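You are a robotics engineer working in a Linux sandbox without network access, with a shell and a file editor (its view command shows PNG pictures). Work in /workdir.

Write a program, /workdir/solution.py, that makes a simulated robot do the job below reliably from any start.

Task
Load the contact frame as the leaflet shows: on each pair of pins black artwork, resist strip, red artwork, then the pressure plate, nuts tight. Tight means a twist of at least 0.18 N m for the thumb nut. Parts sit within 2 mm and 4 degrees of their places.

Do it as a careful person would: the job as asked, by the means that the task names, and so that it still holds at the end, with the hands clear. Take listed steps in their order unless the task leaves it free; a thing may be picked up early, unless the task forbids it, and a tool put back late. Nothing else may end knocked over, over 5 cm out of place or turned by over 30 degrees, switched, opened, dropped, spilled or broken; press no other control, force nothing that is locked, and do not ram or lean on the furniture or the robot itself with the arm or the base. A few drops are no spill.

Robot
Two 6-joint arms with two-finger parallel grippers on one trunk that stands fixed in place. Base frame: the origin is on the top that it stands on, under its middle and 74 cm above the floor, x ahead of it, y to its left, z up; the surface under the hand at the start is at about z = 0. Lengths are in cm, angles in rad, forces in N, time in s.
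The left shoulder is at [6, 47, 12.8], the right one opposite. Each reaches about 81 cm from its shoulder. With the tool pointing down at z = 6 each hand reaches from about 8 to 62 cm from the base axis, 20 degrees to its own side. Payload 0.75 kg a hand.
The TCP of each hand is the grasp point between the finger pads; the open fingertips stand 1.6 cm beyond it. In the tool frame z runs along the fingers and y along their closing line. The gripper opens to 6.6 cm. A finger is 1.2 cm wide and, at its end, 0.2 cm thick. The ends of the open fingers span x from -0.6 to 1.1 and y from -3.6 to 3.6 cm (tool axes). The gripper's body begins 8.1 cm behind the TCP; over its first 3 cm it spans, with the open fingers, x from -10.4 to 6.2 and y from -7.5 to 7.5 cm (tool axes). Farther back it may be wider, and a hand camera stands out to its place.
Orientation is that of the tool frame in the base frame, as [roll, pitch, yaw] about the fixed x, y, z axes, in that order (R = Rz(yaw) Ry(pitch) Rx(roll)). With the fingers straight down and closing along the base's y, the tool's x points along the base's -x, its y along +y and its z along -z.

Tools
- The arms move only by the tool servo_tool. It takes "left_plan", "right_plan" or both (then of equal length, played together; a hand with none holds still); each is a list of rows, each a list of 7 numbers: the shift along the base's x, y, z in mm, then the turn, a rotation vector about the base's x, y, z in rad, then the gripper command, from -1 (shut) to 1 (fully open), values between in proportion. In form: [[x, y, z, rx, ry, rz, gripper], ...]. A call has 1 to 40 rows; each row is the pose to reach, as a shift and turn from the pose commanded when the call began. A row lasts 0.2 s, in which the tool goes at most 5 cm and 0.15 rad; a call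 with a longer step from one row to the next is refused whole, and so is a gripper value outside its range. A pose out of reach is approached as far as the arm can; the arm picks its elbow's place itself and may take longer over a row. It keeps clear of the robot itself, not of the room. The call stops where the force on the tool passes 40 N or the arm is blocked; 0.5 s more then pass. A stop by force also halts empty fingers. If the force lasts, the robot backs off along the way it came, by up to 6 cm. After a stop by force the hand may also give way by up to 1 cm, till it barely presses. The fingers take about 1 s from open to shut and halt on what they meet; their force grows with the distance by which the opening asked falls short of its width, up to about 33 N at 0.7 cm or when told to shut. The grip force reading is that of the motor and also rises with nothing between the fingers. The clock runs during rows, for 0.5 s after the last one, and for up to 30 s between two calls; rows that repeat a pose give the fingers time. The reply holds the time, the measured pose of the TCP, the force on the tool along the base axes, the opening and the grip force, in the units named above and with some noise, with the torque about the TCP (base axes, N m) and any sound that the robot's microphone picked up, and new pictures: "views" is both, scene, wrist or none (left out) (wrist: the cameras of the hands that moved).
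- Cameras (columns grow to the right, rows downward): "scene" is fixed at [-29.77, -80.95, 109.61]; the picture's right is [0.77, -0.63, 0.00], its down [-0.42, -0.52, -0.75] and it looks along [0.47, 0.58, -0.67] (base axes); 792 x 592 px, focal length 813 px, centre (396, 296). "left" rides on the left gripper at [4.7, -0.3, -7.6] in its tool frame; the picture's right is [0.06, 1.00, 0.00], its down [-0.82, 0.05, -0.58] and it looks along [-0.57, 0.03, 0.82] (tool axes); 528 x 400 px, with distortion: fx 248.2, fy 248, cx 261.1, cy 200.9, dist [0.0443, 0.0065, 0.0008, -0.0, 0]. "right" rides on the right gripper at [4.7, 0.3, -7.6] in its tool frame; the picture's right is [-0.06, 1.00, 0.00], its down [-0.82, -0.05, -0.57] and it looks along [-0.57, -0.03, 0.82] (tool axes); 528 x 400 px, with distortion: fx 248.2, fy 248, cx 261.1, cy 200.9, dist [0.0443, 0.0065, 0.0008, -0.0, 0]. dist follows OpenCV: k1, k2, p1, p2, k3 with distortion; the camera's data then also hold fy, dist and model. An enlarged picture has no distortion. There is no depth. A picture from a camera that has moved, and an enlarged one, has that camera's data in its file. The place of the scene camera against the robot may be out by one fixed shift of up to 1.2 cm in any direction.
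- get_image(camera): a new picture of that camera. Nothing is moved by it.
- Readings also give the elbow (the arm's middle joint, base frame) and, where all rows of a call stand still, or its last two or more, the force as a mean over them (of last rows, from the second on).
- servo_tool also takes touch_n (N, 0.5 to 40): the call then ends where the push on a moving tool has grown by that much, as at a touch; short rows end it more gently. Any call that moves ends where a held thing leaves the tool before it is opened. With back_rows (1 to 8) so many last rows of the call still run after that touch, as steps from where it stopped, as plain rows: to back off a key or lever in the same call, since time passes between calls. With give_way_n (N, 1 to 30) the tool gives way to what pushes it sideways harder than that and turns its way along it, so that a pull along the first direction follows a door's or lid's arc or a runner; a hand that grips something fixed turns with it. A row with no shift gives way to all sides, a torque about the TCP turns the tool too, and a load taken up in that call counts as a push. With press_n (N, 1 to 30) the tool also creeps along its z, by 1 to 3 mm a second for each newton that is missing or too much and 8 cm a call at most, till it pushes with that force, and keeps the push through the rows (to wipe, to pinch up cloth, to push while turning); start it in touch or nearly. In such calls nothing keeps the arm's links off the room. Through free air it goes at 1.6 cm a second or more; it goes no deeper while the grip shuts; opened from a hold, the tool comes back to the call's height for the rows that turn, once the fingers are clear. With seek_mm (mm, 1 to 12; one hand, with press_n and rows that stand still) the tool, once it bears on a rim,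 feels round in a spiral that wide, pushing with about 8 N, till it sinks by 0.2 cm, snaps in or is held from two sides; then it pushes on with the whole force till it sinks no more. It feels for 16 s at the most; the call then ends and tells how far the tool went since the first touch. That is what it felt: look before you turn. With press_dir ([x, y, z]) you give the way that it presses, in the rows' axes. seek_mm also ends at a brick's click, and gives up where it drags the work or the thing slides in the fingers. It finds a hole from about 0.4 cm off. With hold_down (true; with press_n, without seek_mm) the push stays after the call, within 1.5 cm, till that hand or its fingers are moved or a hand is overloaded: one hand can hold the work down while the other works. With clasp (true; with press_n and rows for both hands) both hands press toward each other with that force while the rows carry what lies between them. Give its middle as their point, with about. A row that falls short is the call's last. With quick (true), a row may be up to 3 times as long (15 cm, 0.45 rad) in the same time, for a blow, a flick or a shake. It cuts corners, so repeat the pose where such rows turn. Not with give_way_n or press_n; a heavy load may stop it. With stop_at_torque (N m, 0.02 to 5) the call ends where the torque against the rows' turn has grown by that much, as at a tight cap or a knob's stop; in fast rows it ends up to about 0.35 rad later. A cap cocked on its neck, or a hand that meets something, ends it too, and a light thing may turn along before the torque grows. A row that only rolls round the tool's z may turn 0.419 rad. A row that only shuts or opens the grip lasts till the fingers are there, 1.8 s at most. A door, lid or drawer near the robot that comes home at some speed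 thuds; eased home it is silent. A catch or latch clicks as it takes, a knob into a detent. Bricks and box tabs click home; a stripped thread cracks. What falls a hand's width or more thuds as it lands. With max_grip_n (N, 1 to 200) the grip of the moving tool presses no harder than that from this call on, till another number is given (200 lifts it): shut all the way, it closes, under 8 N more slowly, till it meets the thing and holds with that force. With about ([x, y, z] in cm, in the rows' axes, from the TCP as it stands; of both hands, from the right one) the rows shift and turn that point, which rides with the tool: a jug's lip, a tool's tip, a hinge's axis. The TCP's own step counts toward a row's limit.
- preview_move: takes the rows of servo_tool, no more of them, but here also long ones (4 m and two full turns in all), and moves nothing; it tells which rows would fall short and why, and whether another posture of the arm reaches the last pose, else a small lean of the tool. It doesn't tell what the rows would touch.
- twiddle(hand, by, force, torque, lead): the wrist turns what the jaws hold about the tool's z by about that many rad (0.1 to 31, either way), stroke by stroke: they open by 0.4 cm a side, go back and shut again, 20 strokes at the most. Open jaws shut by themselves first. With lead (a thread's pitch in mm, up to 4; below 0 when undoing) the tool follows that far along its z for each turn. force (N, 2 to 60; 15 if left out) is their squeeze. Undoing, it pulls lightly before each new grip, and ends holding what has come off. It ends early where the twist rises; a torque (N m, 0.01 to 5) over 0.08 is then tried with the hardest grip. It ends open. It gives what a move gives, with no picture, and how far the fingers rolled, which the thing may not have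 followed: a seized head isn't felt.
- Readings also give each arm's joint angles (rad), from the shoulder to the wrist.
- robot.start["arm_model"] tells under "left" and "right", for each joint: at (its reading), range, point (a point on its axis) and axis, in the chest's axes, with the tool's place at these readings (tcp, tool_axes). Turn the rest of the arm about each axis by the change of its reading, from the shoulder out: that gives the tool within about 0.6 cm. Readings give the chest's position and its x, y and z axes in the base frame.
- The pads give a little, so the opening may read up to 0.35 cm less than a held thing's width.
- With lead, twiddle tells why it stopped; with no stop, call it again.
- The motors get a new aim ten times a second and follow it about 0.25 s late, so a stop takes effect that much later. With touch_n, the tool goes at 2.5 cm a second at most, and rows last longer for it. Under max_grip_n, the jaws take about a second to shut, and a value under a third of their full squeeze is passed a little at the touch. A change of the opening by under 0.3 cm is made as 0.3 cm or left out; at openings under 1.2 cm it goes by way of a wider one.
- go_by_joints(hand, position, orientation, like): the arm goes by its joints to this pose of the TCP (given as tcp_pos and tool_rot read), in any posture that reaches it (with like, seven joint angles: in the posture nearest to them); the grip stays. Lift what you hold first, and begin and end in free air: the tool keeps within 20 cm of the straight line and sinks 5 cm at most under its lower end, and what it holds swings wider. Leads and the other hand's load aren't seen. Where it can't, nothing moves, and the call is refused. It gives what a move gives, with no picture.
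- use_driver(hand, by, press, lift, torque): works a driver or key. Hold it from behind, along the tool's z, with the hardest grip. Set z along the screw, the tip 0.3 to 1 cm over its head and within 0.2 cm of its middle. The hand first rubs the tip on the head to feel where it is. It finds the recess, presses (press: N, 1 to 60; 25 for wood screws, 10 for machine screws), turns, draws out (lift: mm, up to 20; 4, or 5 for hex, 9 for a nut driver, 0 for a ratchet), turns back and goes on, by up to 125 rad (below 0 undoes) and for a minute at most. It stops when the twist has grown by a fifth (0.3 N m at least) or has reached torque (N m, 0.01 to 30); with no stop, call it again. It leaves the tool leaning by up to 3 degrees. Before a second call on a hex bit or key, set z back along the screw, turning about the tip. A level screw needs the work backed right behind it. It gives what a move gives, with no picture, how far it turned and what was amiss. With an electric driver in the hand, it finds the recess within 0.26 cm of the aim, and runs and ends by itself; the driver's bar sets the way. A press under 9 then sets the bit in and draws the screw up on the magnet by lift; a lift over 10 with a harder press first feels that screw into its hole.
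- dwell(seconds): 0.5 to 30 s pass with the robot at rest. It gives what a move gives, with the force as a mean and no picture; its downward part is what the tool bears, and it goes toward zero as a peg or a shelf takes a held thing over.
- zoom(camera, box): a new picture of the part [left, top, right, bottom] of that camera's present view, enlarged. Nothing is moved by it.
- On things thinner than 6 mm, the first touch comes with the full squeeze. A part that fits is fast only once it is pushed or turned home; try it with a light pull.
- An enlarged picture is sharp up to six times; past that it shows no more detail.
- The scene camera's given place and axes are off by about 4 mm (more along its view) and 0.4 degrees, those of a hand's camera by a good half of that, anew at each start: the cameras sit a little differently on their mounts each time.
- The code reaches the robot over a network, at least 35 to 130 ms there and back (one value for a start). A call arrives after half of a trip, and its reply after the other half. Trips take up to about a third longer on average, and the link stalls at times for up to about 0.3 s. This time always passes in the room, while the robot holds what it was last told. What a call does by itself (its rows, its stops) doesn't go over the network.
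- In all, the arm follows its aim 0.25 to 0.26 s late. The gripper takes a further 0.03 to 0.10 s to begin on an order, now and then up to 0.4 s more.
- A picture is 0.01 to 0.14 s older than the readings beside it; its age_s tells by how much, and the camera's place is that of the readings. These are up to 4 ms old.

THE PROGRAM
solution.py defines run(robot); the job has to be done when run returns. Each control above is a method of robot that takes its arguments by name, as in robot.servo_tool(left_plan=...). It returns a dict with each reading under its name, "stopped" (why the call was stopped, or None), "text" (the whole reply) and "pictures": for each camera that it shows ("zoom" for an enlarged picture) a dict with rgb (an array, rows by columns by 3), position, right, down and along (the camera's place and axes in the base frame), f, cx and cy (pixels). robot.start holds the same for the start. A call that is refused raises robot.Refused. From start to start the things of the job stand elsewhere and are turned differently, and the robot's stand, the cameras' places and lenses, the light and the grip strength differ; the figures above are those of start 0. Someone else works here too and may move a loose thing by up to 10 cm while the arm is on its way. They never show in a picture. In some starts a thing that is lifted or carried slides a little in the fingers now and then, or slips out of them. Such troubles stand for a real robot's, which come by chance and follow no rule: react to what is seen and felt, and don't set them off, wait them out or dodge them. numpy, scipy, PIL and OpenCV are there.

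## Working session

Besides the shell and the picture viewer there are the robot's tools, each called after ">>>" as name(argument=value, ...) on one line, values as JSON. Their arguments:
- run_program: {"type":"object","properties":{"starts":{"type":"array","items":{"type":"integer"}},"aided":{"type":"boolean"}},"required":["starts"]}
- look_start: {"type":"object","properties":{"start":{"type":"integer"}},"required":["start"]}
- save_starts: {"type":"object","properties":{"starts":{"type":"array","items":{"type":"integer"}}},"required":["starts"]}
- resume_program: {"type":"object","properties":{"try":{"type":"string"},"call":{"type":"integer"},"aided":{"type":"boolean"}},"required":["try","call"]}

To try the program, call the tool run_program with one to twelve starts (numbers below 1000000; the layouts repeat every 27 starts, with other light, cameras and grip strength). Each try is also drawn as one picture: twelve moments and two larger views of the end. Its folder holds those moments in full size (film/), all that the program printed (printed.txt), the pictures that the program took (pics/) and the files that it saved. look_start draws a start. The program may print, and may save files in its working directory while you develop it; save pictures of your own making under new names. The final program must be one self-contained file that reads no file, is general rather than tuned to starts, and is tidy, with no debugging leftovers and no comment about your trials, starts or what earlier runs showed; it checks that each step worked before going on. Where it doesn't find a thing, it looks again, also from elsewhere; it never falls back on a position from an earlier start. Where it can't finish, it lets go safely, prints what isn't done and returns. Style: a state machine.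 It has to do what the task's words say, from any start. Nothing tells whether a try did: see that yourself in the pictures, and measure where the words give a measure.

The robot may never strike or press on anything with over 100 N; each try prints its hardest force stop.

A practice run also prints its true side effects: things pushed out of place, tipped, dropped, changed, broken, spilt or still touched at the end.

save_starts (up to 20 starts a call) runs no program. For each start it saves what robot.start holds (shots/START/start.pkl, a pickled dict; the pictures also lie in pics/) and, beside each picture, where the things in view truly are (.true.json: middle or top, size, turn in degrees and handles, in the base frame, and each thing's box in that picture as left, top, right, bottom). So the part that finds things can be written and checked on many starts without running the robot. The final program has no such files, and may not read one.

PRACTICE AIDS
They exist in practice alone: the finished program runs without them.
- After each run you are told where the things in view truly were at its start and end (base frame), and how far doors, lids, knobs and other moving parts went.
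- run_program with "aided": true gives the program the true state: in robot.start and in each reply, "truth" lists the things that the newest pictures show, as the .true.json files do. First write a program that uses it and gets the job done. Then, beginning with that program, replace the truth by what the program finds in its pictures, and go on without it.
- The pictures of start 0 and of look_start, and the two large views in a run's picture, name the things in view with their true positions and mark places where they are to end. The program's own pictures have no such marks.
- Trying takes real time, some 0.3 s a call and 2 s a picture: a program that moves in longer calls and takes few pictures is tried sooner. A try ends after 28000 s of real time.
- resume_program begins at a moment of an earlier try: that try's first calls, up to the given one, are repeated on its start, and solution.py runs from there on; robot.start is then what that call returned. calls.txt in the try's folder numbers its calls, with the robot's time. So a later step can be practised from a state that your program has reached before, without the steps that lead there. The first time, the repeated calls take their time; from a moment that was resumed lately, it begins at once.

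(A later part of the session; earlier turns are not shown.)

```bash
cd /workdir; cat src/30_shapes.py src/33_kinds.py src/35_search.py; cat trace.py
```

```text
# ---------------------------------------------------------------------------
# The things' shapes. Each has its origin in the middle of its underside.
# ---------------------------------------------------------------------------


def reverse(tone):
    return -np.asarray(tone)


class Pin:
    radius, length = 0.397, 3.4

    def __init__(self, sunk=0.0):
        self.sunk = sunk
        self.solids = [rod((0, 0), self.radius, (sunk, self.length - 0.12))]

    def edges(self, eye):
        top = circle((0, 0, self.length), 0.275, EITHER, count=12)
        rim = circle((0, 0, self.length - 0.12), self.radius, EITHER, count=16)
        sides = rod_sides(eye, (0, 0), self.radius, (self.sunk + 0.1, self.length - 0.2), EITHER)
        return Edges.join([top, rim, sides])


class HeldPin(Pin):
    """A pin between the fingers, which shows both its ends."""

    def edges(self, eye):
        return Edges.join([circle((0, 0, 0.12), self.radius, EITHER, count=32),
                           circle((0, 0, self.length), 0.275, EITHER),
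                           circle((0, 0, self.length - 0.12), self.radius, EITHER),
                           rod_sides(eye, (0, 0), self.radius, (0.15, 1.6), EITHER)])


class Holder:
    half, top = (7.8, 1.4), 1.4
    sockets = [(x, 0.0, 0.4) for x in (-6.0, -2.0, 2.0, 6.0)]
    solids = [block((0, 0), half, (0, top))]

    def edges(self, eye):
        return box_outline(eye, (0, 0), self.half, (0, self.top), DARK, silhouette=True)


class Frame:
    half, base, top, stud_top = (7.98, 11.98), 1.135, 2.4, 5.4
    beds, studs = (-5.0, 5.0), (-10.0, 10.0)
    sockets = [(x, y, 1.2) for y in (-5.0, 5.0) for x in (-5.6, 5.6)]
    body = ([block((0, 0), half, (0, base))] + [block((0, y), (6.9, 1.9), (1.2, 2.4)) for y in beds]
            + [rod((0, y), 0.3, (1.2, 5.34)) for y in studs])

    def __init__(self, seats=()):
        self.seats = seats

    @property
    def solids(self):
        return self.body + [solid.placed(shift(*seat.at))
                            for seat in self.seats if seat.filled for solid in seat.shape.solids]

    def edges(self, eye):
        parts = [box_outline(eye, (0, 0), self.half, (0, self.base), BRIGHT, 0.4, 0.3)]
        for y in self.beds:
            stack = [seat for seat in self.seats if seat.filled and seat.at[:2] == (0, y)]
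            parts.append(stack[-1].shape.outline(eye, 0.3).placed(shift(*stack[-1].at)) if stack
                         else box_outline(eye, (0, y), (6.9, 1.9), (0, self.top), BRIGHT))
        parts += [rod_sides(eye, (0, y), 0.3, (1.5, 5.3), EITHER, 0.5) for y in self.studs]
        for seat in self.seats[:len(self.sockets)]:
            parts.append(seat.shape.edges(eye - seat.at).placed(shift(*seat.at)) if seat.filled
                         else circle((*seat.at[:2], self.top), 0.4, DARK))
        return Edges.join(parts)


class Strip:
    """An artwork or a resist strip; its length lies along x."""
    half, holes = (6.75, 2.5), (-5.6, 5.6)

    def __init__(self, tone, thickness, face, hole):
        self.tone, self.top, self.face, self.hole = tone, thickness, face, hole
        self.solids = [block((0, 0), self.half, (0, thickness))]

    def outline(self, eye, weight=1.0):
        return box_outline(eye, (0, 0), self.face, (0, self.top), self.tone, weight)

    def edges(self, eye):
        parts = [self.outline(eye)]
        parts += [circle((x, 0, self.top), self.hole, reverse(self.tone)) for x in self.holes]
        return Edges.join(parts)


class Berth:
    """The stretch of the two rails on which one strip lies."""
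    top = 1.4
    solids = [block((x, 0), (0.55, 4.0), (0, 1.4)) for x in (-3.6, 3.6)]


class Plate:
    """The pressure plate; its length lies along y and its handle along x."""
    half, top, handle_top = (4.2, 11.8), 0.8, 3.4
    solids = ([block((0, y), (4.2, half), (0, 0.8)) for y, half in ((-9.9, 1.9), (0, 2.0), (9.9, 1.9))]
              + [block((x, 0), (0.35, 11.8), (0, 0.8)) for x in (-3.85, 3.85)]
              + [block((0, 0), (2.5, 0.7), (top, handle_top))])

    def edges(self, eye):
        parts = [box_outline(eye, (0, 0), self.half, (0, self.top), DARK, silhouette=True)]
        parts += [box_outline(eye, (0, y), (3.5, 3.0), (self.top, 0), reverse(DARK), silhouette=True)
                  for y in (-5.0, 5.0)]
        return Edges.join(parts)


class Nut:
    radius, top, pitch, ribs = 1.28, 1.6, 0.1, 24
    solids = [rod((0, 0), radius, (0, top - 0.05))]

    def edges(self, eye):
        return Edges.join([circle((0, 0, self.top), 1.26, EITHER, count=48),
                           circle((0, 0, self.top), 0.335, DARK)])


class Leaflet:
    """The board that leans back along x, with its origin in the middle of its lower edge."""
    face = shift(z=0.3) @ turn(Y_AXIS, 30 * DEG)
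    solids = [block((0.3, 0), (0.3, 21.0), (0, 29.7)).placed(face)]

    def edges(self, eye):
        parts = [line((0, -21, 0), (0, 21, 0), Z_AXIS, BRIGHT, step=0.5)]
        parts += [line((0, y, 0), (0, y, 5), -y * Y_AXIS / 21, BRIGHT, step=0.25) for y in (-21, 21)]
        return Edges.join(parts).placed(self.face)
# ---------------------------------------------------------------------------
# The kinds of thing, how each is found and taken, and where it goes on the frame
# ---------------------------------------------------------------------------

TWO_WAYS = (0.0, np.pi)
ANY_WAY = tuple(np.arange(24) * np.pi / 12)
FULL_OPENING = 6.6


@dataclass(eq=False)
class Kind:
    name: str
    shape: object
    size: float                 # from its middle to its farthest edge
    colour: tuple = None
    levels: tuple = ()          # heights above the bench at which its edges are sought
    swing: float = np.pi / 2    # how far it is turned either way in that search
    match: float = 0.5          # the least share of its edges that a find must match
    support: float = 0.78       # the least share that must be confirmed once it is fitted
    rests: tuple = (0.0,)       # heights at which it may lie, the likeliest first
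    play: tuple = (1, 1, 1, 0.06, 0.06, 0.3)    # how far off it may be at a first look
    height: float = 0.0
    marks: tuple = ((0, 0, 0),)     # the points that have to meet their holes, pins or studs
    turns: tuple = TWO_WAYS     # turns about its upright that leave it the same
    holds: tuple = ()           # ways to take it, best first: cm off its middle, degrees of lean
    tilts: tuple = (0,)         # degrees by which the hand may also lean sideways on it
    tips: float = 0.0           # height on the part to which the fingertips go
    width: float = 0.0          # what the fingers close on
    opening: float = FULL_OPENING
    force: float = 200.0

    @property
    def round(self):
        return self.turns is ANY_WAY


def strip_kind(name, colour, shape, support):
    return Kind(name, shape, 7.2, colour, levels=(1.0,), support=support, rests=(Berth.top, 0.0), height=shape.top,
                marks=tuple((x, 0, 0) for x in shape.holes), tips=-0.4, width=5.0, force=15.0,
                holds=((2, 20), (2, 30), (-2, 20), (-2, 30), (-5.2, 30), (-5.2, 36)), tilts=(0, -8, 8))


BLACK = strip_kind("black artwork", DARK, Strip(DARK, 0.3, (6.7, 2.45), 0.55), 0.78)
RESIST = strip_kind("resist strip", BRIGHT, Strip(EITHER, 0.2, (6.75, 2.5), 0.45), 0.88)
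RED_FILM = strip_kind("red artwork", RED, Strip(RED, 0.3, (6.7, 2.45), 0.55), 0.78)
PIN = Kind("register pin", Pin(1.0), Pin.radius, BRIGHT, rests=(Holder.sockets[0][2],),
           play=(1, 1, 0.05, 0.005, 0.005, 0.001), height=Pin.length, turns=ANY_WAY,
           holds=((0, 12), (0, 22), (0, 0), (0, 32)), tips=1.6, width=0.8, opening=2.8)
PLATE = Kind("pressure plate", Plate(), 12.5, DARK, levels=(0.0, Plate.top), height=Plate.handle_top,
             marks=tuple((0, y, 0) for y in Frame.studs),
             holds=((0, 15), (0, 25), (0, 0)), tips=1.3, width=1.4, opening=4.0)
NUT = Kind("thumb nut", Nut(), Nut.radius, BRIGHT, levels=(Nut.top,), swing=0.0, match=0.72,
           play=(1, 1, 1, 0.02, 0.02, 0.001), height=Nut.top, turns=ANY_WAY,
           holds=((0.1, 0), (0.1, 15), (0.1, 28), (0.1, -20), (0.1, -35)), tips=0.5, width=2.55, opening=4.8, force=20.0)
FRAME = Kind("contact frame", Frame(), 14.4, BRIGHT, levels=(Frame.base, Frame.top), support=0.7)
HOLDER = Kind("pin holder", Holder(), 7.9, DARK, levels=(0.0, Holder.top), match=0.7)
LEAFLET = Kind("leaflet", Leaflet(), 21.0, BRIGHT, levels=(0.3,), swing=0.5, match=0.6, support=0.85,
               play=(1, 3, 0.1, 0.01, 0.01, 0.3))
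BERTH = Kind("strip rack", Berth(), 5.0)


@dataclass(eq=False)
class Thing:
    kind: Kind
    T: np.ndarray
    shape: object = None
    spread: float = 0.0     # how uncertain its place was when it was found

    def __post_init__(self):
        self.shape = self.shape or self.kind.shape

    @property
    def at(self):
        return self.T[:3, 3]

    @property
    def solids(self):
        return [solid.placed(self.T) for solid in self.shape.solids]


@dataclass(eq=False)
class Seat:
    """A part's place in the frame's axes."""
    kind: Kind
    at: tuple
    entry: float    # how far above that place it first meets its hole, pins or studs
    let_go: float   # how far above that place the fingers open
    filled: bool = False
    twist: float = 0.0  # what a nut on it has been felt to withstand, in N m

    def __post_init__(self):
        self.shape = Pin(self.entry) if self.kind is PIN else self.kind.shape


def seats_in_order():
    pin_top, level = Frame.sockets[0][2] + Pin.length, Frame.top
    seats = [Seat(PIN, at, Frame.top - at[2], 0.15) for at in Frame.sockets]
    for kind in (BLACK, RESIST, RED_FILM):
        seats += [Seat(kind, (0, y, level), pin_top - level, 0.7) for y in Frame.beds]
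        level += kind.height
    seats.append(Seat(PLATE, (0, 0, level), Frame.stud_top - level, 0.0))
    level += Plate.top
    return seats + [Seat(NUT, (0, y, level), Frame.stud_top - level, 0.6) for y in Frame.studs]
# ---------------------------------------------------------------------------
# Searching a picture for a shape that may lie anywhere on the bench
# ---------------------------------------------------------------------------


def colour_of(view, shape, T):
    """Whether the picture is dark, red or bright just inside a shape's outline."""
    edges = seen_edges(shape, inv(T)[:3, 3])
    edges = edges.only((edges.tone == edges.tone[0]).all(1) & (np.abs(edges.along[:, 2]) < 0.1))
    edges = edges.only(project_edges(view, edges, T)[2])
    if len(edges.at) == 0:
        return None
    pixels = view.pixels(apply(T, edges.at + 0.45 * edges.inward))
    red, green, blue = np.median(view.sample(pixels[None])[0], axis=0)
    if red < 0.75 * np.percentile(view.rgb[::4, ::4, 0], 90):
        return DARK if green < 0.4 * red else None
    if green < 0.55 * red and blue > 0.6 * green:
        return RED
    return BRIGHT if green > 0.44 * red else None


def at_rest(kind, camera, fit):
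    """The pose that a fit gives, laid flat along the line of sight where that agrees with it."""
    T, eye = camera @ fit.T, camera[:3, 3]
    top = apply(T, (0, 0, kind.height))
    doubt = norm(top - eye) if kind.holds else np.inf
    for rest in kind.rests:
        if abs(T[2, 3] - rest) < 0.03 * doubt and tilt_of(T) < 0.004 * doubt:
            top = eye + (top - eye) * (eye[2] - rest - kind.height) / (eye[2] - top[2])
            return flat_pose(*top[:2], rest, yaw_of(T))
    return T


class Overhead:
    """A part of the bench as one view shows it, redrawn from straight above.

    With askew, parts are also sought that have fallen onto other things.
    """
    STEP, WAYS = 0.2, 24
    RISE = 2.6
    TUMBLES = [shift(z=z) @ pose(R=rot(np.array(tilt) * DEG)) for z in (0.0, RISE / 2, RISE)
               for tilt in ((0, 0, 0), (20, 0, 0), (-20, 0, 0), (0, 14, 0), (0, -14, 0))]

    def __init__(self, view, camera, middle, half, askew=False):
        self.view, self.camera, self.askew = view, camera, askew
        spans = [np.arange(centre - half, centre + half, self.STEP) for centre in middle[:2]]
        self.grid = np.stack(np.meshgrid(*spans), -1)
        self.levels = {}

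    def level(self, height):
        """Colour slopes along x and y of what lies at this height, and where the view shows it."""
        if height not in self.levels:
            points = apply(inv(self.camera), np.insert(self.grid, 2, height, axis=2))
            pixels = self.view.pixels(points)
            image = self.view.sample(pixels)
            slopes = [cv2.Sobel(image, cv2.CV_32F, dx, 1 - dx) / 8 for dx in (1, 0)]
            self.levels[height] = slopes, self.view.shows(pixels) & (points[..., 2] > 1)
        return self.levels[height]

    def edge_map(self, heights, tone, way):
        """From 0 to 1: is there such an edge nearby, with its inside toward this way?"""
        angle, maps = way * 2 * np.pi / self.WAYS, []
        cos, sin = np.float32(np.cos(angle)), np.float32(np.sin(angle))
        for height in heights:
            (dx, dy), shown = self.level(height)
            across, along = dx * cos + dy * sin, dy * cos - dx * sin
            if any(tone):
                across, along = across @ np.float32(tone), np.abs(along @ np.float32(tone))
            else:
                across, along = (np.sqrt((v * v) @ np.ones(3, np.float32)) for v in (across, along))
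            strength = np.maximum(across - 1.5 * along, 0)
            maps.append(np.where(shown, strength / (strength + 2 + 0.5 * along), np.float32(0.25)))
        return cv2.dilate(np.max(maps, axis=0), np.ones((2, 2), np.uint8))

    def matches(self, like):
        """The poses at which the level edges of a thing like this match best."""
        kind, edges = like.kind, seen_edges(like.shape, 1000 * Z_AXIS)
        level = np.flatnonzero(np.abs(edges.along[:, 2]) < 0.1)
        edges = edges.only(level[::max(1, len(level) // 60)])
        heights, match = kind.levels, kind.match
        if self.askew and kind.holds:
            heights, match = heights + (heights[-1] + self.RISE,), 0.8 * match
        pad, (rows, columns) = int(kind.size / self.STEP) + 2, self.grid.shape[:2]
        best, best_yaw, maps = np.zeros((rows, columns), np.float32), np.zeros((rows, columns)), {}
        for yaw in yaw_of(like.T) + np.linspace(-kind.swing, kind.swing, int(5 * kind.swing * kind.size) + 1):
            turned, score = edges.placed(turn(Z_AXIS, yaw)), np.zeros_like(best)
            ways = np.arctan2(turned.inward[:, 1], turned.inward[:, 0]) * self.WAYS / (2 * np.pi)
            cells = np.rint(turned.at[:, :2] / self.STEP).astype(int) + pad
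            for (x, y), tone, way in zip(cells, edges.tone, np.rint(ways).astype(int) % self.WAYS):
                key = (tuple(tone), way)
                if key not in maps:
                    maps[key] = np.pad(self.edge_map(heights, *key), pad, constant_values=0.25)
                score += maps[key][y:y + rows, x:x + columns]
            best_yaw[score > best] = yaw
            best = np.maximum(best, score)
        for _ in range(8):
            row, column = np.unravel_index(best.argmax(), best.shape)
            if best[row, column] > match * len(edges.at):
                yield flat_pose(*self.grid[row, column], np.mean(kind.rests), best_yaw[row, column])
            cv2.circle(best, (int(column), int(row)), int(2.0 / self.STEP), 0, -1)

    def find(self, like, shown=0.72):
        """The fits of the things like this one that the view shows, the best first."""
        kind, reach = like.kind, max(0.6, 0.25 * like.kind.size - 3)
        starts = self.TUMBLES if self.askew and kind.holds else []
        starts = starts[::5] if kind.round else starts
        fits = [best_fit([self.view], like.shape, inv(self.camera) @ T, kind.play, reach, starts)
                for T in self.matches(like)]
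        fits = sorted((fit for fit in fits if fit.support > kind.support and fit.shown > shown / 2),
                      key=lambda fit: -fit.support)

        def stands_alone(k):
            sight = unit(fits[k].T[:3, 3])
            return all(norm(np.cross(other.T[:3, 3], sight)) > 0.5 * kind.size + 1 for other in fits[:k])

        return [fit for k, fit in enumerate(fits) if fit.shown > shown and fit.spread < 0.5 and stands_alone(k)
                and kind.colour in (None, colour_of(self.view, like.shape, fit.T))]

    def things(self, kind):
        """All things of a kind that the view shows. Pins are sought in the sockets of their holder."""
        if kind is not PIN:
            return [Thing(kind, at_rest(kind, self.camera, fit), spread=fit.spread)
                    for fit in self.find(Thing(kind, np.eye(4)))]
        found = []
        for holder in self.things(HOLDER):
            pins = [Thing(PIN, holder.T @ shift(*at), spread=holder.spread) for at in Holder.sockets]
            fits = [fit_shape([self.view], pin.shape, inv(self.camera) @ pin.T, 0.15 * np.array(PIN.play), 0.3)
                    for pin in pins]
            pins = [pin for pin, fit in zip(pins, fits)
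                    if fit.confirms(0.7, 0.6) and colour_of(self.view, pin.shape, fit.T) is BRIGHT]
            found += [holder] + pins if pins else []
        return found
# ---- tracing (development only)
LOG=open('log.txt','w',buffering=1); CALLS=[0]; DBG={'fits':True}
def log(*a): print('[%d]'%CALLS[0],*a,file=LOG)
class Counting:
    def __init__(s,r): s.r=r; s.start=r.start; s.Refused=r.Refused; s.t=0
    def __getattr__(s,n):
        f=getattr(s.r,n)
        def g(**k):
            CALLS[0]+=1; r=f(**k); s.t=r.get('t',s.t)
            if 'left_wrist_torque' in r: s.tq=r['left_wrist_torque'][2]
            if 'truth' in r: s.truth=r['truth']
            if n in('servo_tool','dwell'):
                x=[l for l in extra(r) if not l.startswith(('servo_tool','dwell'))]
                if r['stopped'] or any(w in r['text'] for w in('sound','thud','click','crack','reach','short')): log('REPLY',r['stopped'],[l for l in x if not l.startswith('stopped')])
            if n=='preview_move' and 'every row is in reach' not in r['text']: log('   preview',r['text'][:DBG.get('n',260)].replace('\n',' | '))
            return r
        return g
_fit=fit_shape; INSEARCH=[0]
_best=best_fit
def best_fit(views,shape,T,freedom,reach,starts):
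    r=_best(views,shape,T,freedom,reach,starts)
    if not INSEARCH[0]:
        im=draw(views[-1],shape,r.T); cv2.putText(im,'%d s%.2f v%.2f'%(CALLS[0],r.support,r.shown),(330,18),0,.55,(255,255,255),1,cv2.LINE_AA); save(im,type(shape).__name__)
        log('   fit d%03d'%NSAVE[0],type(shape).__name__,'s%.2f v%.2f d%.0f'%(r.support,r.shown,norm(T[:3,3])),show(inv(T)@r.T))
    return r
def wrapm(cls,name,fmt=None,search=False):
    f=getattr(cls,name)
    def g(s,*a,**k):
        INSEARCH[0]+=search
        try: r=f(s,*a,**k)
        except Exception as e:
            if fmt: log('  ',name,'RAISED',e)
            raise
        finally: INSEARCH[0]-=search
        if fmt:
            t=fmt(s,a,r)
            if t: log('  ',name,t)
        return r
    setattr(cls,name,g)
def th(t): return '%s(%.1f,%.1f,%.2f|%.0f)'%(t.kind.name,*t.at,yaw_of(t.T)/DEG)
def hl(T): z=T[:3,2]; return 'tips%s head%.0f lean%.0f'%(apply(T,FINGERTIP).round(1),wrap(yaw_of(T)+np.pi)/DEG,np.arcsin(T[2,0])/DEG)
wrapm(Overhead,'find',None,True); wrapm(Overhead,'things',lambda s,a,r:' '.join(th(t) for t in r),True)
wrapm(Hand,'first_allowed',lambda s,a,r:a[0] and '%s n%d '%(s.side,len(a[0]))+('None' if r is None else 'k%d cost%.1f %s'%([c is r for c in a[0]].index(True),r.cost,hl(r.T))))
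wrapm(Arm,'set_fingers',lambda s,a,r:'%s -> %s tips%s'%(a,r,apply(s.tool,FINGERTIP)))
wrapm(Arm,'dip',lambda s,a,r:'%.2f mark%s'%(a[0],apply(inv(s.bench.frame.T)@s.tool,apply(s.load.T,s.load.kind.marks)).round(2).tolist()))
wrapm(Arm,'settle',lambda s,a,r:'miss %.2f %.2f'%s.miss(*a[:2]))
wrapm(Arm,'roll',lambda s,a,r:a[0]!=STROKE and '%.2f q6 %.2f tw %.2f open %.2f %s'%(a[0],s.q[5],s.twist,s.opening,apply(s.tool,NUT_IN_HAND)))
def tyaw(s):
    t=[t for t in getattr(s.robot,'truth',[]) if t['name']=='thumb nut' and norm((np.array(t['centre'])-s.tool[:3,3])[:2])<4]
    return t and t[0]['yaw']
wrapm(Hand,'knurl',lambda s,a,r:'%.1f truth %s'%(r/DEG,tyaw(s)),True); wrapm(Hand,'tighten',lambda s,a,r:str(r))
wrapm(Hand,'sight',lambda s,a,r:('nut at %s'%(s.camera@r.T)[:3,3]) if a[0].kind is NUT else None)
_col=colour_of
def colour_of(view,shape,T):
    r=_col(view,shape,T)
    if r is None and isinstance(shape,(Nut,Leaflet,Frame)): log('   no colour',type(shape).__name__,T[:3,3])
    return r
for st in State:
    if st is not State.DONE:
        def mk(n):
            f=getattr(Job,n)
            def g(s):
                if n!='next_step': log(n.upper(),'t=%.0f'%s.robot.t,s.hand.side,(s.seat.kind.name,s.seat.at) if s.seat else '',th(s.part) if s.part else '')
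                if n=='recover': log('TROUBLE',s.trouble)
                return f(s)
            setattr(Job,n,g)
        mk(st.name.lower())
wrapm(Hand,'sees_seated',lambda s,a,r:'' if r else 'NO')
def run(robot):
    t0=time.process_time(); j=Job(Counting(robot)); j.run(); print('cpu %.0f'%(time.process_time()-t0),[round(s.twist,2) for s in j.bench.seats[-2:]])
_col2=colour_of
def colour_of(view,shape,T):
    r=_col2(view,shape,T)
    if isinstance(shape,Pin):
        c=view.sample(view.pixels(apply(T,[(0,0,3.4)]))[None])[0,0]; log('   pin colour',r is BRIGHT,c.round(),np.percentile(view.rgb[::4,::4,0],90),'d%.0f'%norm(T[:3,3]))
    return r
```

```bash
cd /workdir; for s in 46 51 39 40 43; do echo == $s; grep -n "no colour\|TROUBLE" runs/052_start$s/log.txt | head -30; done; grep -n -B6 -A3 "no colour Nut" runs/052_start46/log.txt | tail -40
```

```text
== 46
383:[665]    no colour Nut [ 0.2  -1.56 10.8 ]
386:[665] TROUBLE the thumb nut is not seen at [31.3 10.2  4.7]
391:[675]    no colour Nut [ 0.14 -3.13 12.62]
394:[675] TROUBLE the thumb nut is not seen at [31.3 10.3  4.3]
401:[689]    no colour Nut [ 0.19 -1.8  10.64]
404:[689] TROUBLE the thumb nut is not seen at [31.3 10.3  4.7]
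423:[721]    no colour Nut [ 0.26 -1.52 10.47]
426:[721] TROUBLE the thumb nut is not seen at [31.3 10.2  4.5]
433:[736]    no colour Nut [ 0.17 -1.82 10.67]
436:[736] TROUBLE the thumb nut is not seen at [31.3 10.2  4.5]
441:[746]    no colour Nut [ 0.15 -3.12 12.68]
444:[746] TROUBLE the thumb nut is not seen at [31.3 10.2  4.3]
449:[756]    no colour Nut [ 0.25 -3.16 12.82]
452:[756] TROUBLE the thumb nut is not seen at [31.3 10.3  4.3]
457:[765]    no colour Nut [ 0.2  -3.19 12.8 ]
460:[765] TROUBLE the thumb nut is not seen at [31.2 10.2  4.3]
467:[779]    no colour Nut [ 0.16 -1.7  10.72]
470:[779] TROUBLE the thumb nut is not seen at [31.3 10.2  4.5]
512:[848]    no colour Nut [ 0.23 -3.03 12.85]
515:[848] TROUBLE the thumb nut is not seen at [31.3 30.3  4.3]
520:[857]    no colour Nut [ 0.3  -3.22 12.93]
523:[857] TROUBLE the thumb nut is not seen at [31.3 30.2  4.3]
528:[866]    no colour Nut [ 0.38 -3.09 13.04]
531:[866] TROUBLE the thumb nut is not seen at [31.3 30.2  4.3]
536:[875]    no colour Nut [ 0.3  -3.12 12.83]
539:[875] TROUBLE the thumb nut is not seen at [31.3 30.3  4.3]
544:[884]    no colour Nut [ 0.37 -3.14 12.84]
547:[884] TROUBLE the thumb nut is not seen at [31.3 30.3  4.3]
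552:[893]    no colour Nut [ 0.35 -3.22 12.94]
555:[893] TROUBLE the thumb nut is not seen at [31.3 30.2  4.3]
== 51
142:[233] TROUBLE the register pin does not go into its place
178:[288] TROUBLE the register pin does not go into its place
214:[348] TROUBLE the register pin does not go into its place
250:[409] TROUBLE the register pin does not go into its place
329:[547] TROUBLE the register pin does not go into its place
365:[600] TROUBLE the register pin does not go into its place
694:[1142]    no colour Nut [ 0.24 -1.85 10.88]
697:[1142] TROUBLE the thumb nut is not seen at [31.3 29.9  4.6]
702:[1152]    no colour Nut [ 0.25 -3.56 13.1 ]
705:[1152] TROUBLE the thumb nut is not seen at [31.3 29.9  4.3]
712:[1166]    no colour Nut [ 0.19 -1.97 10.82]
715:[1166] TROUBLE the thumb nut is not seen at [31.3 29.8  4.5]
722:[1181]    no colour Nut [ 0.19 -1.89 10.78]
725:[1181] TROUBLE the thumb nut is not seen at [31.3 29.8  4.5]
732:[1196]    no colour Nut [ 0.   -1.96 10.78]
735:[1196] TROUBLE the thumb nut is not seen at [31.3 29.8  4.5]
740:[1206]    no colour Nut [ 0.23 -3.51 13.15]
743:[1206] TROUBLE the thumb nut is not seen at [31.2 29.9  4.3]
750:[1220]    no colour Nut [ 0.15 -1.92 10.79]
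753:[1220] TROUBLE the thumb nut is not seen at [31.3 29.8  4.5]
758:[1232]    no colour Nut [ 0.19 -3.5  12.91]
761:[1232] TROUBLE the thumb nut is not seen at [31.3 29.8  4.3]
766:[1241]    no colour Nut [ 0.26 -3.6  13.15]
769:[1241] TROUBLE the thumb nut is not seen at [31.2 29.9  4.3]
776:[1255]    no colour Nut [ 0.19 -2.   10.83]
779:[1255] TROUBLE the thumb nut is not seen at [31.3 29.8  4.6]
784:[1265]    no colour Nut [ 0.24 -3.54 13.17]
== 39
400:[715]    no colour Nut [-0.11 -3.47 12.68]
403:[715] TROUBLE the thumb nut is not seen at [29.2 27.3  4.3]
408:[724]    no colour Nut [ 0.03 -3.49 12.75]
411:[724] TROUBLE the thumb nut is not seen at [29.2 27.3  4.3]
526:[887]    no colour Nut [-0.01 -2.09 10.66]
529:[887] TROUBLE the thumb nut is not seen at [29.3 27.2  4.1]
536:[902]    no colour Nut [ 0.08 -1.86 10.44]
539:[902] TROUBLE the thumb nut is not seen at [29.3 27.2  4. ]
== 40
231:[409] TROUBLE the left hand is held off [45.5 -2.   3.4]
354:[611]    no colour Nut [ 0.16 -1.83 11.02]
357:[611] TROUBLE the thumb nut is not seen at [31.1  9.4  4.7]
388:[668]    no colour Nut [ 0.13 -1.67 10.75]
391:[668] TROUBLE the thumb nut is not seen at [31.2  9.4  4.4]
== 43
294:[487] TROUBLE the pressure plate is not seen at [47.9 22.5  0. ]
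483:[775]    no colour Nut [-0.06 -1.65 11.59]
486:[775] TROUBLE the thumb nut is not seen at [30.8 30.4  4. ]
493:[790]    no colour Nut [-0.07 -1.67 11.09]
496:[790] TROUBLE the thumb nut is not seen at [30.9 30.3  4.1]
556-[894] SCREW t=1218 left  
557-[895]    first_allowed left n23 k0 cost0.8 tips[31.2 21.  14.9] head90 lean15
558-[898]    fit d179 Frame s0.78 v0.91 d25 [-0.03  0.04 -0.11] [0.14 0.05 0.03]
559-[902]    fit d180 Nut s0.75 v1.00 d13 [ 0.05 -0.04  0.41] [-0.02 -0.   -0.  ]
560:[902]    no colour Nut [ 0.23 -3.08 12.67]
561-[902]    sight RAISED the thumb nut is not seen at [31.3 30.3  4.3]
562-[902] RECOVER t=1225 left  
563-[902] TROUBLE the thumb nut is not seen at [31.3 30.3  4.3]
564-[903] SCREW t=1227 left  
565-[904]    first_allowed left n23 k0 cost0.3 tips[31.  19.5 14.9] head-120 lean15
566-[907]    fit d181 Frame s0.79 v0.85 d25 [ 0.02  0.   -0.09] [-0.03  0.05 -0.02]
567-[911]    fit d182 Nut s0.76 v1.00 d14 [ 0.02 -0.04  0.4 ] [-0.01 -0.   -0.  ]
568:[911]    no colour Nut [ 0.24 -3.15 12.79]
569-[911]    sight RAISED the thumb nut is not seen at [31.3 30.3  4.3]
570-[911] RECOVER t=1245 left  
571-[911] TROUBLE the thumb nut is not seen at [31.3 30.3  4.3]
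572-[912] SCREW t=1247 left  
573-[913]    first_allowed left n23 k0 cost0.5 tips[31.4 19.5 14.9] head-90 lean15
574-[916]    fit d183 Frame s0.76 v0.91 d25 [ 0.   -0.02 -0.14] [-0.14 -0.03 -0.03]
575-[920]    fit d184 Nut s0.80 v1.00 d14 [ 0.06 -0.06  0.42] [-0.04 -0.01 -0.  ]
576:[920]    no colour Nut [ 0.27 -3.22 12.87]
577-[920]    sight RAISED the thumb nut is not seen at [31.3 30.3  4.3]
578-[920] RECOVER t=1263 left  
579-[920] TROUBLE the thumb nut is not seen at [31.3 30.3  4.3]
580-[921] SCREW t=1265 left  
581-[922]    first_allowed left n23 k0 cost0.3 tips[31.4 19.5 14.9] head-90 lean15
582-[925]    fit d185 Frame s0.78 v0.91 d25 [ 0.01  0.01 -0.12] [-0.17 -0.05 -0.03]
583-[929]    fit d186 Nut s0.78 v1.00 d14 [ 0.02 -0.04  0.39] [-0.03 -0.01 -0.  ]
584:[929]    no colour Nut [ 0.29 -3.22 12.89]
585-[929]    sight RAISED the thumb nut is not seen at [31.3 30.3  4.3]
586-[929] RECOVER t=1282 left  
587-[929] TROUBLE the thumb nut is not seen at [31.3 30.3  4.3]
588-[930] SCREW t=1284 left  
589-[931]    first_allowed left n23 k0 cost0.5 tips[31.2 21.  14.9] head90 lean15
590-[934]    fit d187 Frame s0.81 v0.92 d25 [-0.06  0.02 -0.13] [0.06 0.06 0.15]
591-[938]    fit d188 Nut s0.76 v1.00 d14 [ 0.1  -0.06  0.38] [-0.    0.01 -0.  ]
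592:[938]    no colour Nut [ 0.19 -3.15 12.77]
593-[938]    sight RAISED the thumb nut is not seen at [31.2 30.3  4.3]
594-[938] GIVE_UP t=1290 left  
595-[938] LEAVE t=1290 left  
```

```bash
cd /workdir; cat m.py; sed -n 100,260p runs/052_start51/log.txt | cut -c1-170; python3 m.py 052_start46 'd18[0248]*' 2 0.8
```

```text
#!/usr/bin/env python3
# usage: m.py run_glob pattern [cols] [scale] [slice]
import sys,os; from dv import *
d=sorted(glob.glob('runs/'+sys.argv[1]))[-1]; fs=sorted(sum([glob.glob(d+'/'+p) for p in sys.argv[2].split(',')],[]))
if len(sys.argv)>5: fs=eval('fs['+sys.argv[5]+']')
if os.path.exists('v/a.png'): os.remove('v/a.png')
mont(fs,int(sys.argv[3]) if len(sys.argv)>3 else 3,scale=float(sys.argv[4]) if len(sys.argv)>4 else 1,labels=[os.path.basename(f)[:-4] for f in fs]); print(d,len(fs))
[156]    first_allowed left n78 k0 cost0.3 tips[21.9 43.6  2. ] head-20 lean12
[161]    fit d025 Pin s0.83 v1.00 d19 [-0.01  0.09  0.03] [ 0.1 -0.1  0. ]
[165]    fit d026 Pin s0.87 v1.00 d15 [-0.    0.02  0.01] [ 0.01 -0.01  0.  ]
[166]    settle miss 0.10 0.01
[167]    settle miss 0.04 0.13
[168]    set_fingers (0, 200.0) -> 0.67 tips[21.79 43.57  2.07]
[174]    fit d027 HeldPin s0.71 v1.00 d12 [ 0.03 -0.09 -0.  ] [ 0.06 -0.18  0.  ]
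[174] PLACE t=243 left ('register pin', (5.6, -5.0, 1.2)) 
[175]    first_allowed left n23 k0 cost0.2 tips[36.8 14.9  3.1] head-45 lean12
[180]    fit d028 HeldPin s0.75 v1.00 d12 [ 0.11 -0.35 -0.03] [-5.81 -1.96  0.22]
[180]    fit d029 Frame s0.95 v0.39 d21 [0.04 0.02 0.02] [ 0.19  0.07 -0.06]
[184]    fit d030 HeldPin s0.79 v1.00 d12 [-0.02  0.06  0.  ] [ 1.04  0.31 -0.  ]
[184]    fit d031 Frame s0.92 v0.25 d16 [-0.02 -0.02 -0.01] [-0.02 -0.07 -0.  ]
[188]    settle miss 0.03 0.03
[189]    dip 1.03 mark[[5.53, -4.96, 2.26]]
[190]    dip 0.66 mark[[5.53, -4.94, 2.27]]
[194]    fit d032 HeldPin s0.76 v1.00 d12 [ 0.03 -0.07  0.  ] [-1.19 -0.44  0.17]
[194]    fit d033 Frame s0.90 v0.25 d16 [-0.    0.02 -0.02] [-0.01 -0.04 -0.  ]
[196]    settle miss 0.06 0.07
[197]    dip 0.93 mark[[5.56, -4.99, 2.26]]
[198]    dip 0.66 mark[[5.57, -4.97, 2.24]]
[202]    fit d034 HeldPin s0.81 v1.00 d12 [-0.01  0.02  0.02] [0.26 0.29 0.  ]
[202]    fit d035 Frame s0.91 v0.25 d16 [0.02 0.   0.01] [-0.   -0.05  0.04]
[204]    settle miss 0.06 0.01
[205]    dip 0.99 mark[[5.55, -5.01, 2.26]]
[206]    dip 0.66 mark[[5.55, -5.01, 2.25]]
[210]    fit d036 HeldPin s0.73 v1.00 d12 [-0.02  0.09 -0.02] [1.68 0.33 0.  ]
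[210]    fit d037 Frame s0.93 v0.25 d16 [-0.01  0.   -0.03] [-0.01 -0.01  0.02]
[212]    settle miss 0.05 0.00
[213]    dip 1.00 mark[[5.63, -4.97, 2.29]]
[214]    dip 0.69 mark[[5.67, -5.0, 2.25]]
[218]    fit d038 HeldPin s0.78 v1.00 d12 [ 0.03 -0.1   0.01] [-1.48 -0.48  0.16]
[218]    fit d039 Frame s0.91 v0.24 d16 [ 0.01 -0.01 -0.02] [-0.02 -0.02 -0.03]
[219]    settle miss 0.04 0.02
[220]    dip 1.02 mark[[5.6, -4.97, 2.27]]
[221]    dip 0.67 mark[[5.61, -5.0, 2.26]]
[225]    fit d040 HeldPin s0.77 v1.00 d12 [-0.02  0.08 -0.  ] [1.35 0.4  0.  ]
[225]    fit d041 Frame s0.91 v0.25 d16 [0.   0.03 0.01] [-0.05 -0.06 -0.01]
[231]    settle miss 0.02 0.09
[232]    dip 1.09 mark[[5.57, -4.95, 2.27]]
[233]    dip 0.67 mark[[5.62, -5.0, 2.24]]
[233] RECOVER t=312 left ('register pin', (5.6, -5.0, 1.2)) 
[233] TROUBLE the register pin does not go into its place
[235] PLACE t=314 left ('register pin', (5.6, -5.0, 1.2)) 
[236]    first_allowed left n23 k0 cost0.2 tips[36.7 15.   3.1] head-46 lean16
[241]    fit d042 HeldPin s0.77 v1.00 d12 [ 0.01 -0.02 -0.01] [ 0.06 -0.13  0.15]
[241]    fit d043 Frame s0.98 v0.39 d21 [-0.02 -0.05  0.02] [0.03 0.22 0.04]
[245]    fit d044 HeldPin s0.74 v1.00 d12 [-0.01  0.05 -0.01] [ 0.87  0.23 -0.  ]
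[245]    fit d045 Frame s0.93 v0.24 d16 [0.01 0.02 0.02] [-0.   -0.09 -0.06]
[247]    settle miss 0.04 0.04
[248]    dip 0.96 mark[[5.56, -5.03, 2.21]]
[249]    dip 0.61 mark[[5.59, -5.05, 2.19]]
[253]    fit d046 HeldPin s0.75 v1.00 d12 [ 0.06 -0.17  0.01] [-2.95 -0.92  0.17]
[253]    fit d047 Frame s0.89 v0.25 d16 [ 0.02 -0.   -0.03] [-0.02 -0.03  0.03]
[255]    settle miss 0.00 0.10
[256]    dip 1.10 mark[[5.53, -5.02, 2.25]]
[257]    dip 0.65 mark[[5.54, -5.0, 2.22]]
[261]    fit d048 HeldPin s0.75 v1.00 d12 [-0.01  0.02  0.02] [ 0.29  0.15 -0.  ]
[261]    fit d049 Frame s0.92 v0.25 d16 [-0.01  0.    0.01] [-0.02 -0.07  0.03]
[263]    settle miss 0.04 0.09
[264]    dip 0.91 mark[[5.58, -5.0, 2.23]]
[265]    dip 0.63 mark[[5.62, -5.03, 2.21]]
[269]    fit d050 HeldPin s0.74 v1.00 d12 [-0.02  0.02  0.02] [0.41 0.29 0.  ]
[269]    fit d051 Frame s0.90 v0.26 d16 [-0.    0.01 -0.02] [ 0.02 -0.05 -0.05]
[271]    settle miss 0.03 0.09
[272]    dip 1.09 mark[[5.56, -4.99, 2.24]]
[273]    dip 0.63 mark[[5.56, -4.98, 2.24]]
[277]    fit d052 HeldPin s0.74 v1.00 d12 [-0.02  0.12 -0.02] [ 1.96  0.42 -0.  ]
[277]    fit d053 Frame s0.92 v0.25 d16 [-0.01 -0.02  0.01] [-0.   -0.01  0.07]
[278]    settle miss 0.03 0.01
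[279]    dip 0.99 mark[[5.57, -4.97, 2.23]]
[280]    dip 0.62 mark[[5.56, -4.96, 2.22]]
[284]    fit d054 HeldPin s0.75 v1.00 d12 [ 0.05 -0.14  0.01] [-2.51 -0.79  0.17]
[284]    fit d055 Frame s0.91 v0.25 d16 [ 0.03 -0.01  0.  ] [-0.02 -0.04 -0.04]
[286]    settle miss 0.02 0.00
[287]    dip 1.00 mark[[5.58, -5.0, 2.22]]
[288]    dip 0.62 mark[[5.62, -5.0, 2.2]]
[288] RECOVER t=373 left ('register pin', (5.6, -5.0, 1.2)) 
[288] TROUBLE the register pin does not go into its place
[290] PLACE t=376 left ('register pin', (5.6, -5.0, 1.2)) 
[291]    first_allowed left n23 k0 cost0.4 tips[36.6 14.9  3.1] head-31 lean18
[296]    fit d056 HeldPin s0.76 v1.00 d12 [-0.04  0.15 -0.01] [2.68 0.78 0.  ]
[296]    fit d057 Frame s0.98 v0.40 d21 [-0.02  0.02  0.01] [0.05 0.2  0.01]
[300]    fit d058 HeldPin s0.75 v1.00 d12 [ 0.04 -0.14  0.01] [-2.5  -0.73  0.17]
[300]    fit d059 Frame s0.92 v0.28 d16 [ 0.01 -0.02  0.02] [-0.01 -0.04 -0.04]
[304]    settle miss 0.07 0.10
[305]    dip 1.10 mark[[5.49, -4.89, 2.2]]
[306]    dip 0.60 mark[[5.52, -4.91, 2.2]]
[310]    fit d060 HeldPin s0.79 v1.00 d12 [-0.03  0.11  0.  ] [ 1.81  0.64 -0.  ]
[310]    fit d061 Frame s0.95 v0.29 d16 [-0.    0.01 -0.04] [-0.01 -0.02  0.01]
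[312]    settle miss 0.04 0.01
[313]    dip 1.01 mark[[5.59, -4.97, 2.21]]
[314]    dip 0.61 mark[[5.6, -4.98, 2.21]]
[318]    fit d062 HeldPin s0.73 v1.00 d12 [-0.02  0.07 -0.01] [1.22 0.34 0.  ]
[318]    fit d063 Frame s0.94 v0.28 d16 [0.02 0.01 0.01] [ 0.01 -0.05  0.02]
[319]    settle miss 0.02 0.06
[320]    dip 1.06 mark[[5.49, -4.96, 2.2]]
[321]    dip 0.60 mark[[5.51, -4.95, 2.19]]
[325]    fit d064 HeldPin s0.78 v1.00 d12 [ 0.03 -0.13  0.01] [-2.32 -0.58  0.14]
[325]    fit d065 Frame s0.91 v0.29 d16 [-0.02 -0.01  0.  ] [-0.02  0.    0.  ]
[329]    settle miss 0.07 0.04
[330]    dip 1.04 mark[[5.64, -4.93, 2.21]]
[331]    dip 0.61 mark[[5.66, -4.95, 2.2]]
[335]    fit d066 HeldPin s0.72 v1.00 d12 [-0.03  0.13 -0.01] [ 2.2  0.5 -0. ]
[335]    fit d067 Frame s0.93 v0.29 d16 [ 0.    0.01 -0.01] [-0.01 -0.03 -0.05]
[337]    settle miss 0.05 0.08
[338]    dip 0.92 mark[[5.48, -5.04, 2.22]]
[339]    dip 0.62 mark[[5.48, -5.03, 2.22]]
[343]    fit d068 HeldPin s0.78 v1.00 d12 [ 0.04 -0.17  0.03] [-2.96 -0.68  0.15]
[343]    fit d069 Frame s0.91 v0.29 d16 [ 0.01 -0.01 -0.02] [0.05 0.03 0.08]
[346]    settle miss 0.02 0.00
[347]    dip 1.00 mark[[5.56, -4.93, 2.24]]
[348]    dip 0.64 mark[[5.58, -4.93, 2.24]]
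[348] RECOVER t=440 left ('register pin', (5.6, -5.0, 1.2)) 
[348] TROUBLE the register pin does not go into its place
[350] PLACE t=443 left ('register pin', (5.6, -5.0, 1.2)) 
[351]    first_allowed left n23 k0 cost0.5 tips[36.6 14.9  3.1] head-17 lean18
[356]    fit d070 HeldPin s0.72 v1.00 d12 [-0.03  0.15 -0.  ] [2.6  0.53 0.  ]
[356]    fit d071 Frame s0.99 v0.42 d21 [-0.04  0.01  0.02] [ 0.02  0.09 -0.05]
[360]    fit d072 HeldPin s0.76 v1.00 d12 [ 0.03 -0.15  0.01] [-2.57 -0.6   0.17]
[360]    fit d073 Frame s0.94 v0.28 d16 [0.02 0.   0.03] [ 0.02 -0.05 -0.02]
[362]    settle miss 0.05 0.06
[363]    dip 0.94 mark[[5.65, -5.0, 2.19]]
[364]    dip 0.59 mark[[5.71, -5.02, 2.18]]
[368]    fit d074 HeldPin s0.71 v1.00 d12 [ 0.02 -0.04  0.01] [-0.32 -0.35 -0.  ]
[368]    fit d075 Frame s0.97 v0.29 d16 [-0.01 -0.05 -0.03] [-0.05  0.03  0.06]
[369]    settle miss 0.04 0.05
[370]    dip 1.05 mark[[5.51, -4.99, 2.23]]
[371]    dip 0.63 mark[[5.58, -4.99, 2.23]]
[375]    fit d076 HeldPin s0.73 v1.00 d12 [ 0.   -0.    0.02] [ 0.08 -0.03 -0.  ]
[375]    fit d077 Frame s0.96 v0.28 d16 [-0.01  0.03 -0.  ] [ 0.02 -0.   -0.04]
[377]    settle miss 0.07 0.06
[378]    dip 0.94 mark[[5.54, -4.96, 2.26]]
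[379]    dip 0.66 mark[[5.59, -4.99, 2.26]]
[383]    fit d078 HeldPin s0.75 v1.00 d12 [-0.01  0.02  0.02] [ 0.3   0.13 -0.  ]
[383]    fit d079 Frame s0.95 v0.29 d16 [ 0.   -0.01  0.02] [-0.   -0.   -0.02]
[391]    settle miss 0.03 0.03
[392]    dip 1.03 mark[[5.56, -4.97, 2.25]]
[393]    dip 0.65 mark[[5.56, -4.96, 2.24]]
[397]    fit d080 HeldPin s0.72 v1.00 d12 [-0.01  0.02 -0.  ] [ 0.27  0.12 -0.  ]
[397]    fit d081 Frame s0.93 v0.29 d17 [0.01 0.01 0.  ] [0.01 0.01 0.04]
[398]    settle miss 0.06 0.03
[399]    dip 1.03 mark[[5.57, -4.93, 2.33]]
[400]    dip 0.73 mark[[5.58, -4.95, 2.3]]
[404]    fit d082 HeldPin s0.74 v1.00 d12 [-0.    0.   -0.01] [-0.06 -0.03 -0.  ]
[404]    fit d083 Frame s0.94 v0.28 d16 [ 0.01 -0.01 -0.01] [-0.    0.01 -0.03]
[407]    settle miss 0.02 0.02
[408]    dip 1.02 mark[[5.63, -5.03, 2.33]]
[409]    dip 0.73 mark[[5.73, -5.04, 2.27]]
[409] RECOVER t=508 left ('register pin', (5.6, -5.0, 1.2)) 
[409] TROUBLE the register pin does not go into its place
[411] PLACE t=511 left ('register pin', (5.6, -5.0, 1.2)) 
[412]    first_allowed left n23 k0 cost0.7 tips[36.6 15.   3. ] head-32 lean17
[417]    fit d084 HeldPin s0.71 v1.00 d12 [ 0.01 -0.03 -0.  ] [ 0.05 -0.12 -0.  ]
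[417]    fit d085 Frame s0.96 v0.40 d21 [-0.    0.02  0.01] [-0.04  0.02 -0.  ]
[421]    fit d086 HeldPin s0.70 v1.00 d12 [-0.08  0.58  0.08] [ 9.88  1.34 -0.35]
[421]    fit d087 Frame s0.95 v0.28 d16 [0.   0.   0.03] [ 0.02 -0.08 -0.01]
[425]    settle miss 0.05 0.04
[426]    dip 0.96 mark[[5.64, -4.96, 2.18]]
[427]    dip 0.58 mark[[5.65, -4.94, 1.74]]
[429]    set_fingers (2.0,) -> 1.98 tips[36.87 14.93  3.12]
runs/052_start46 4
```

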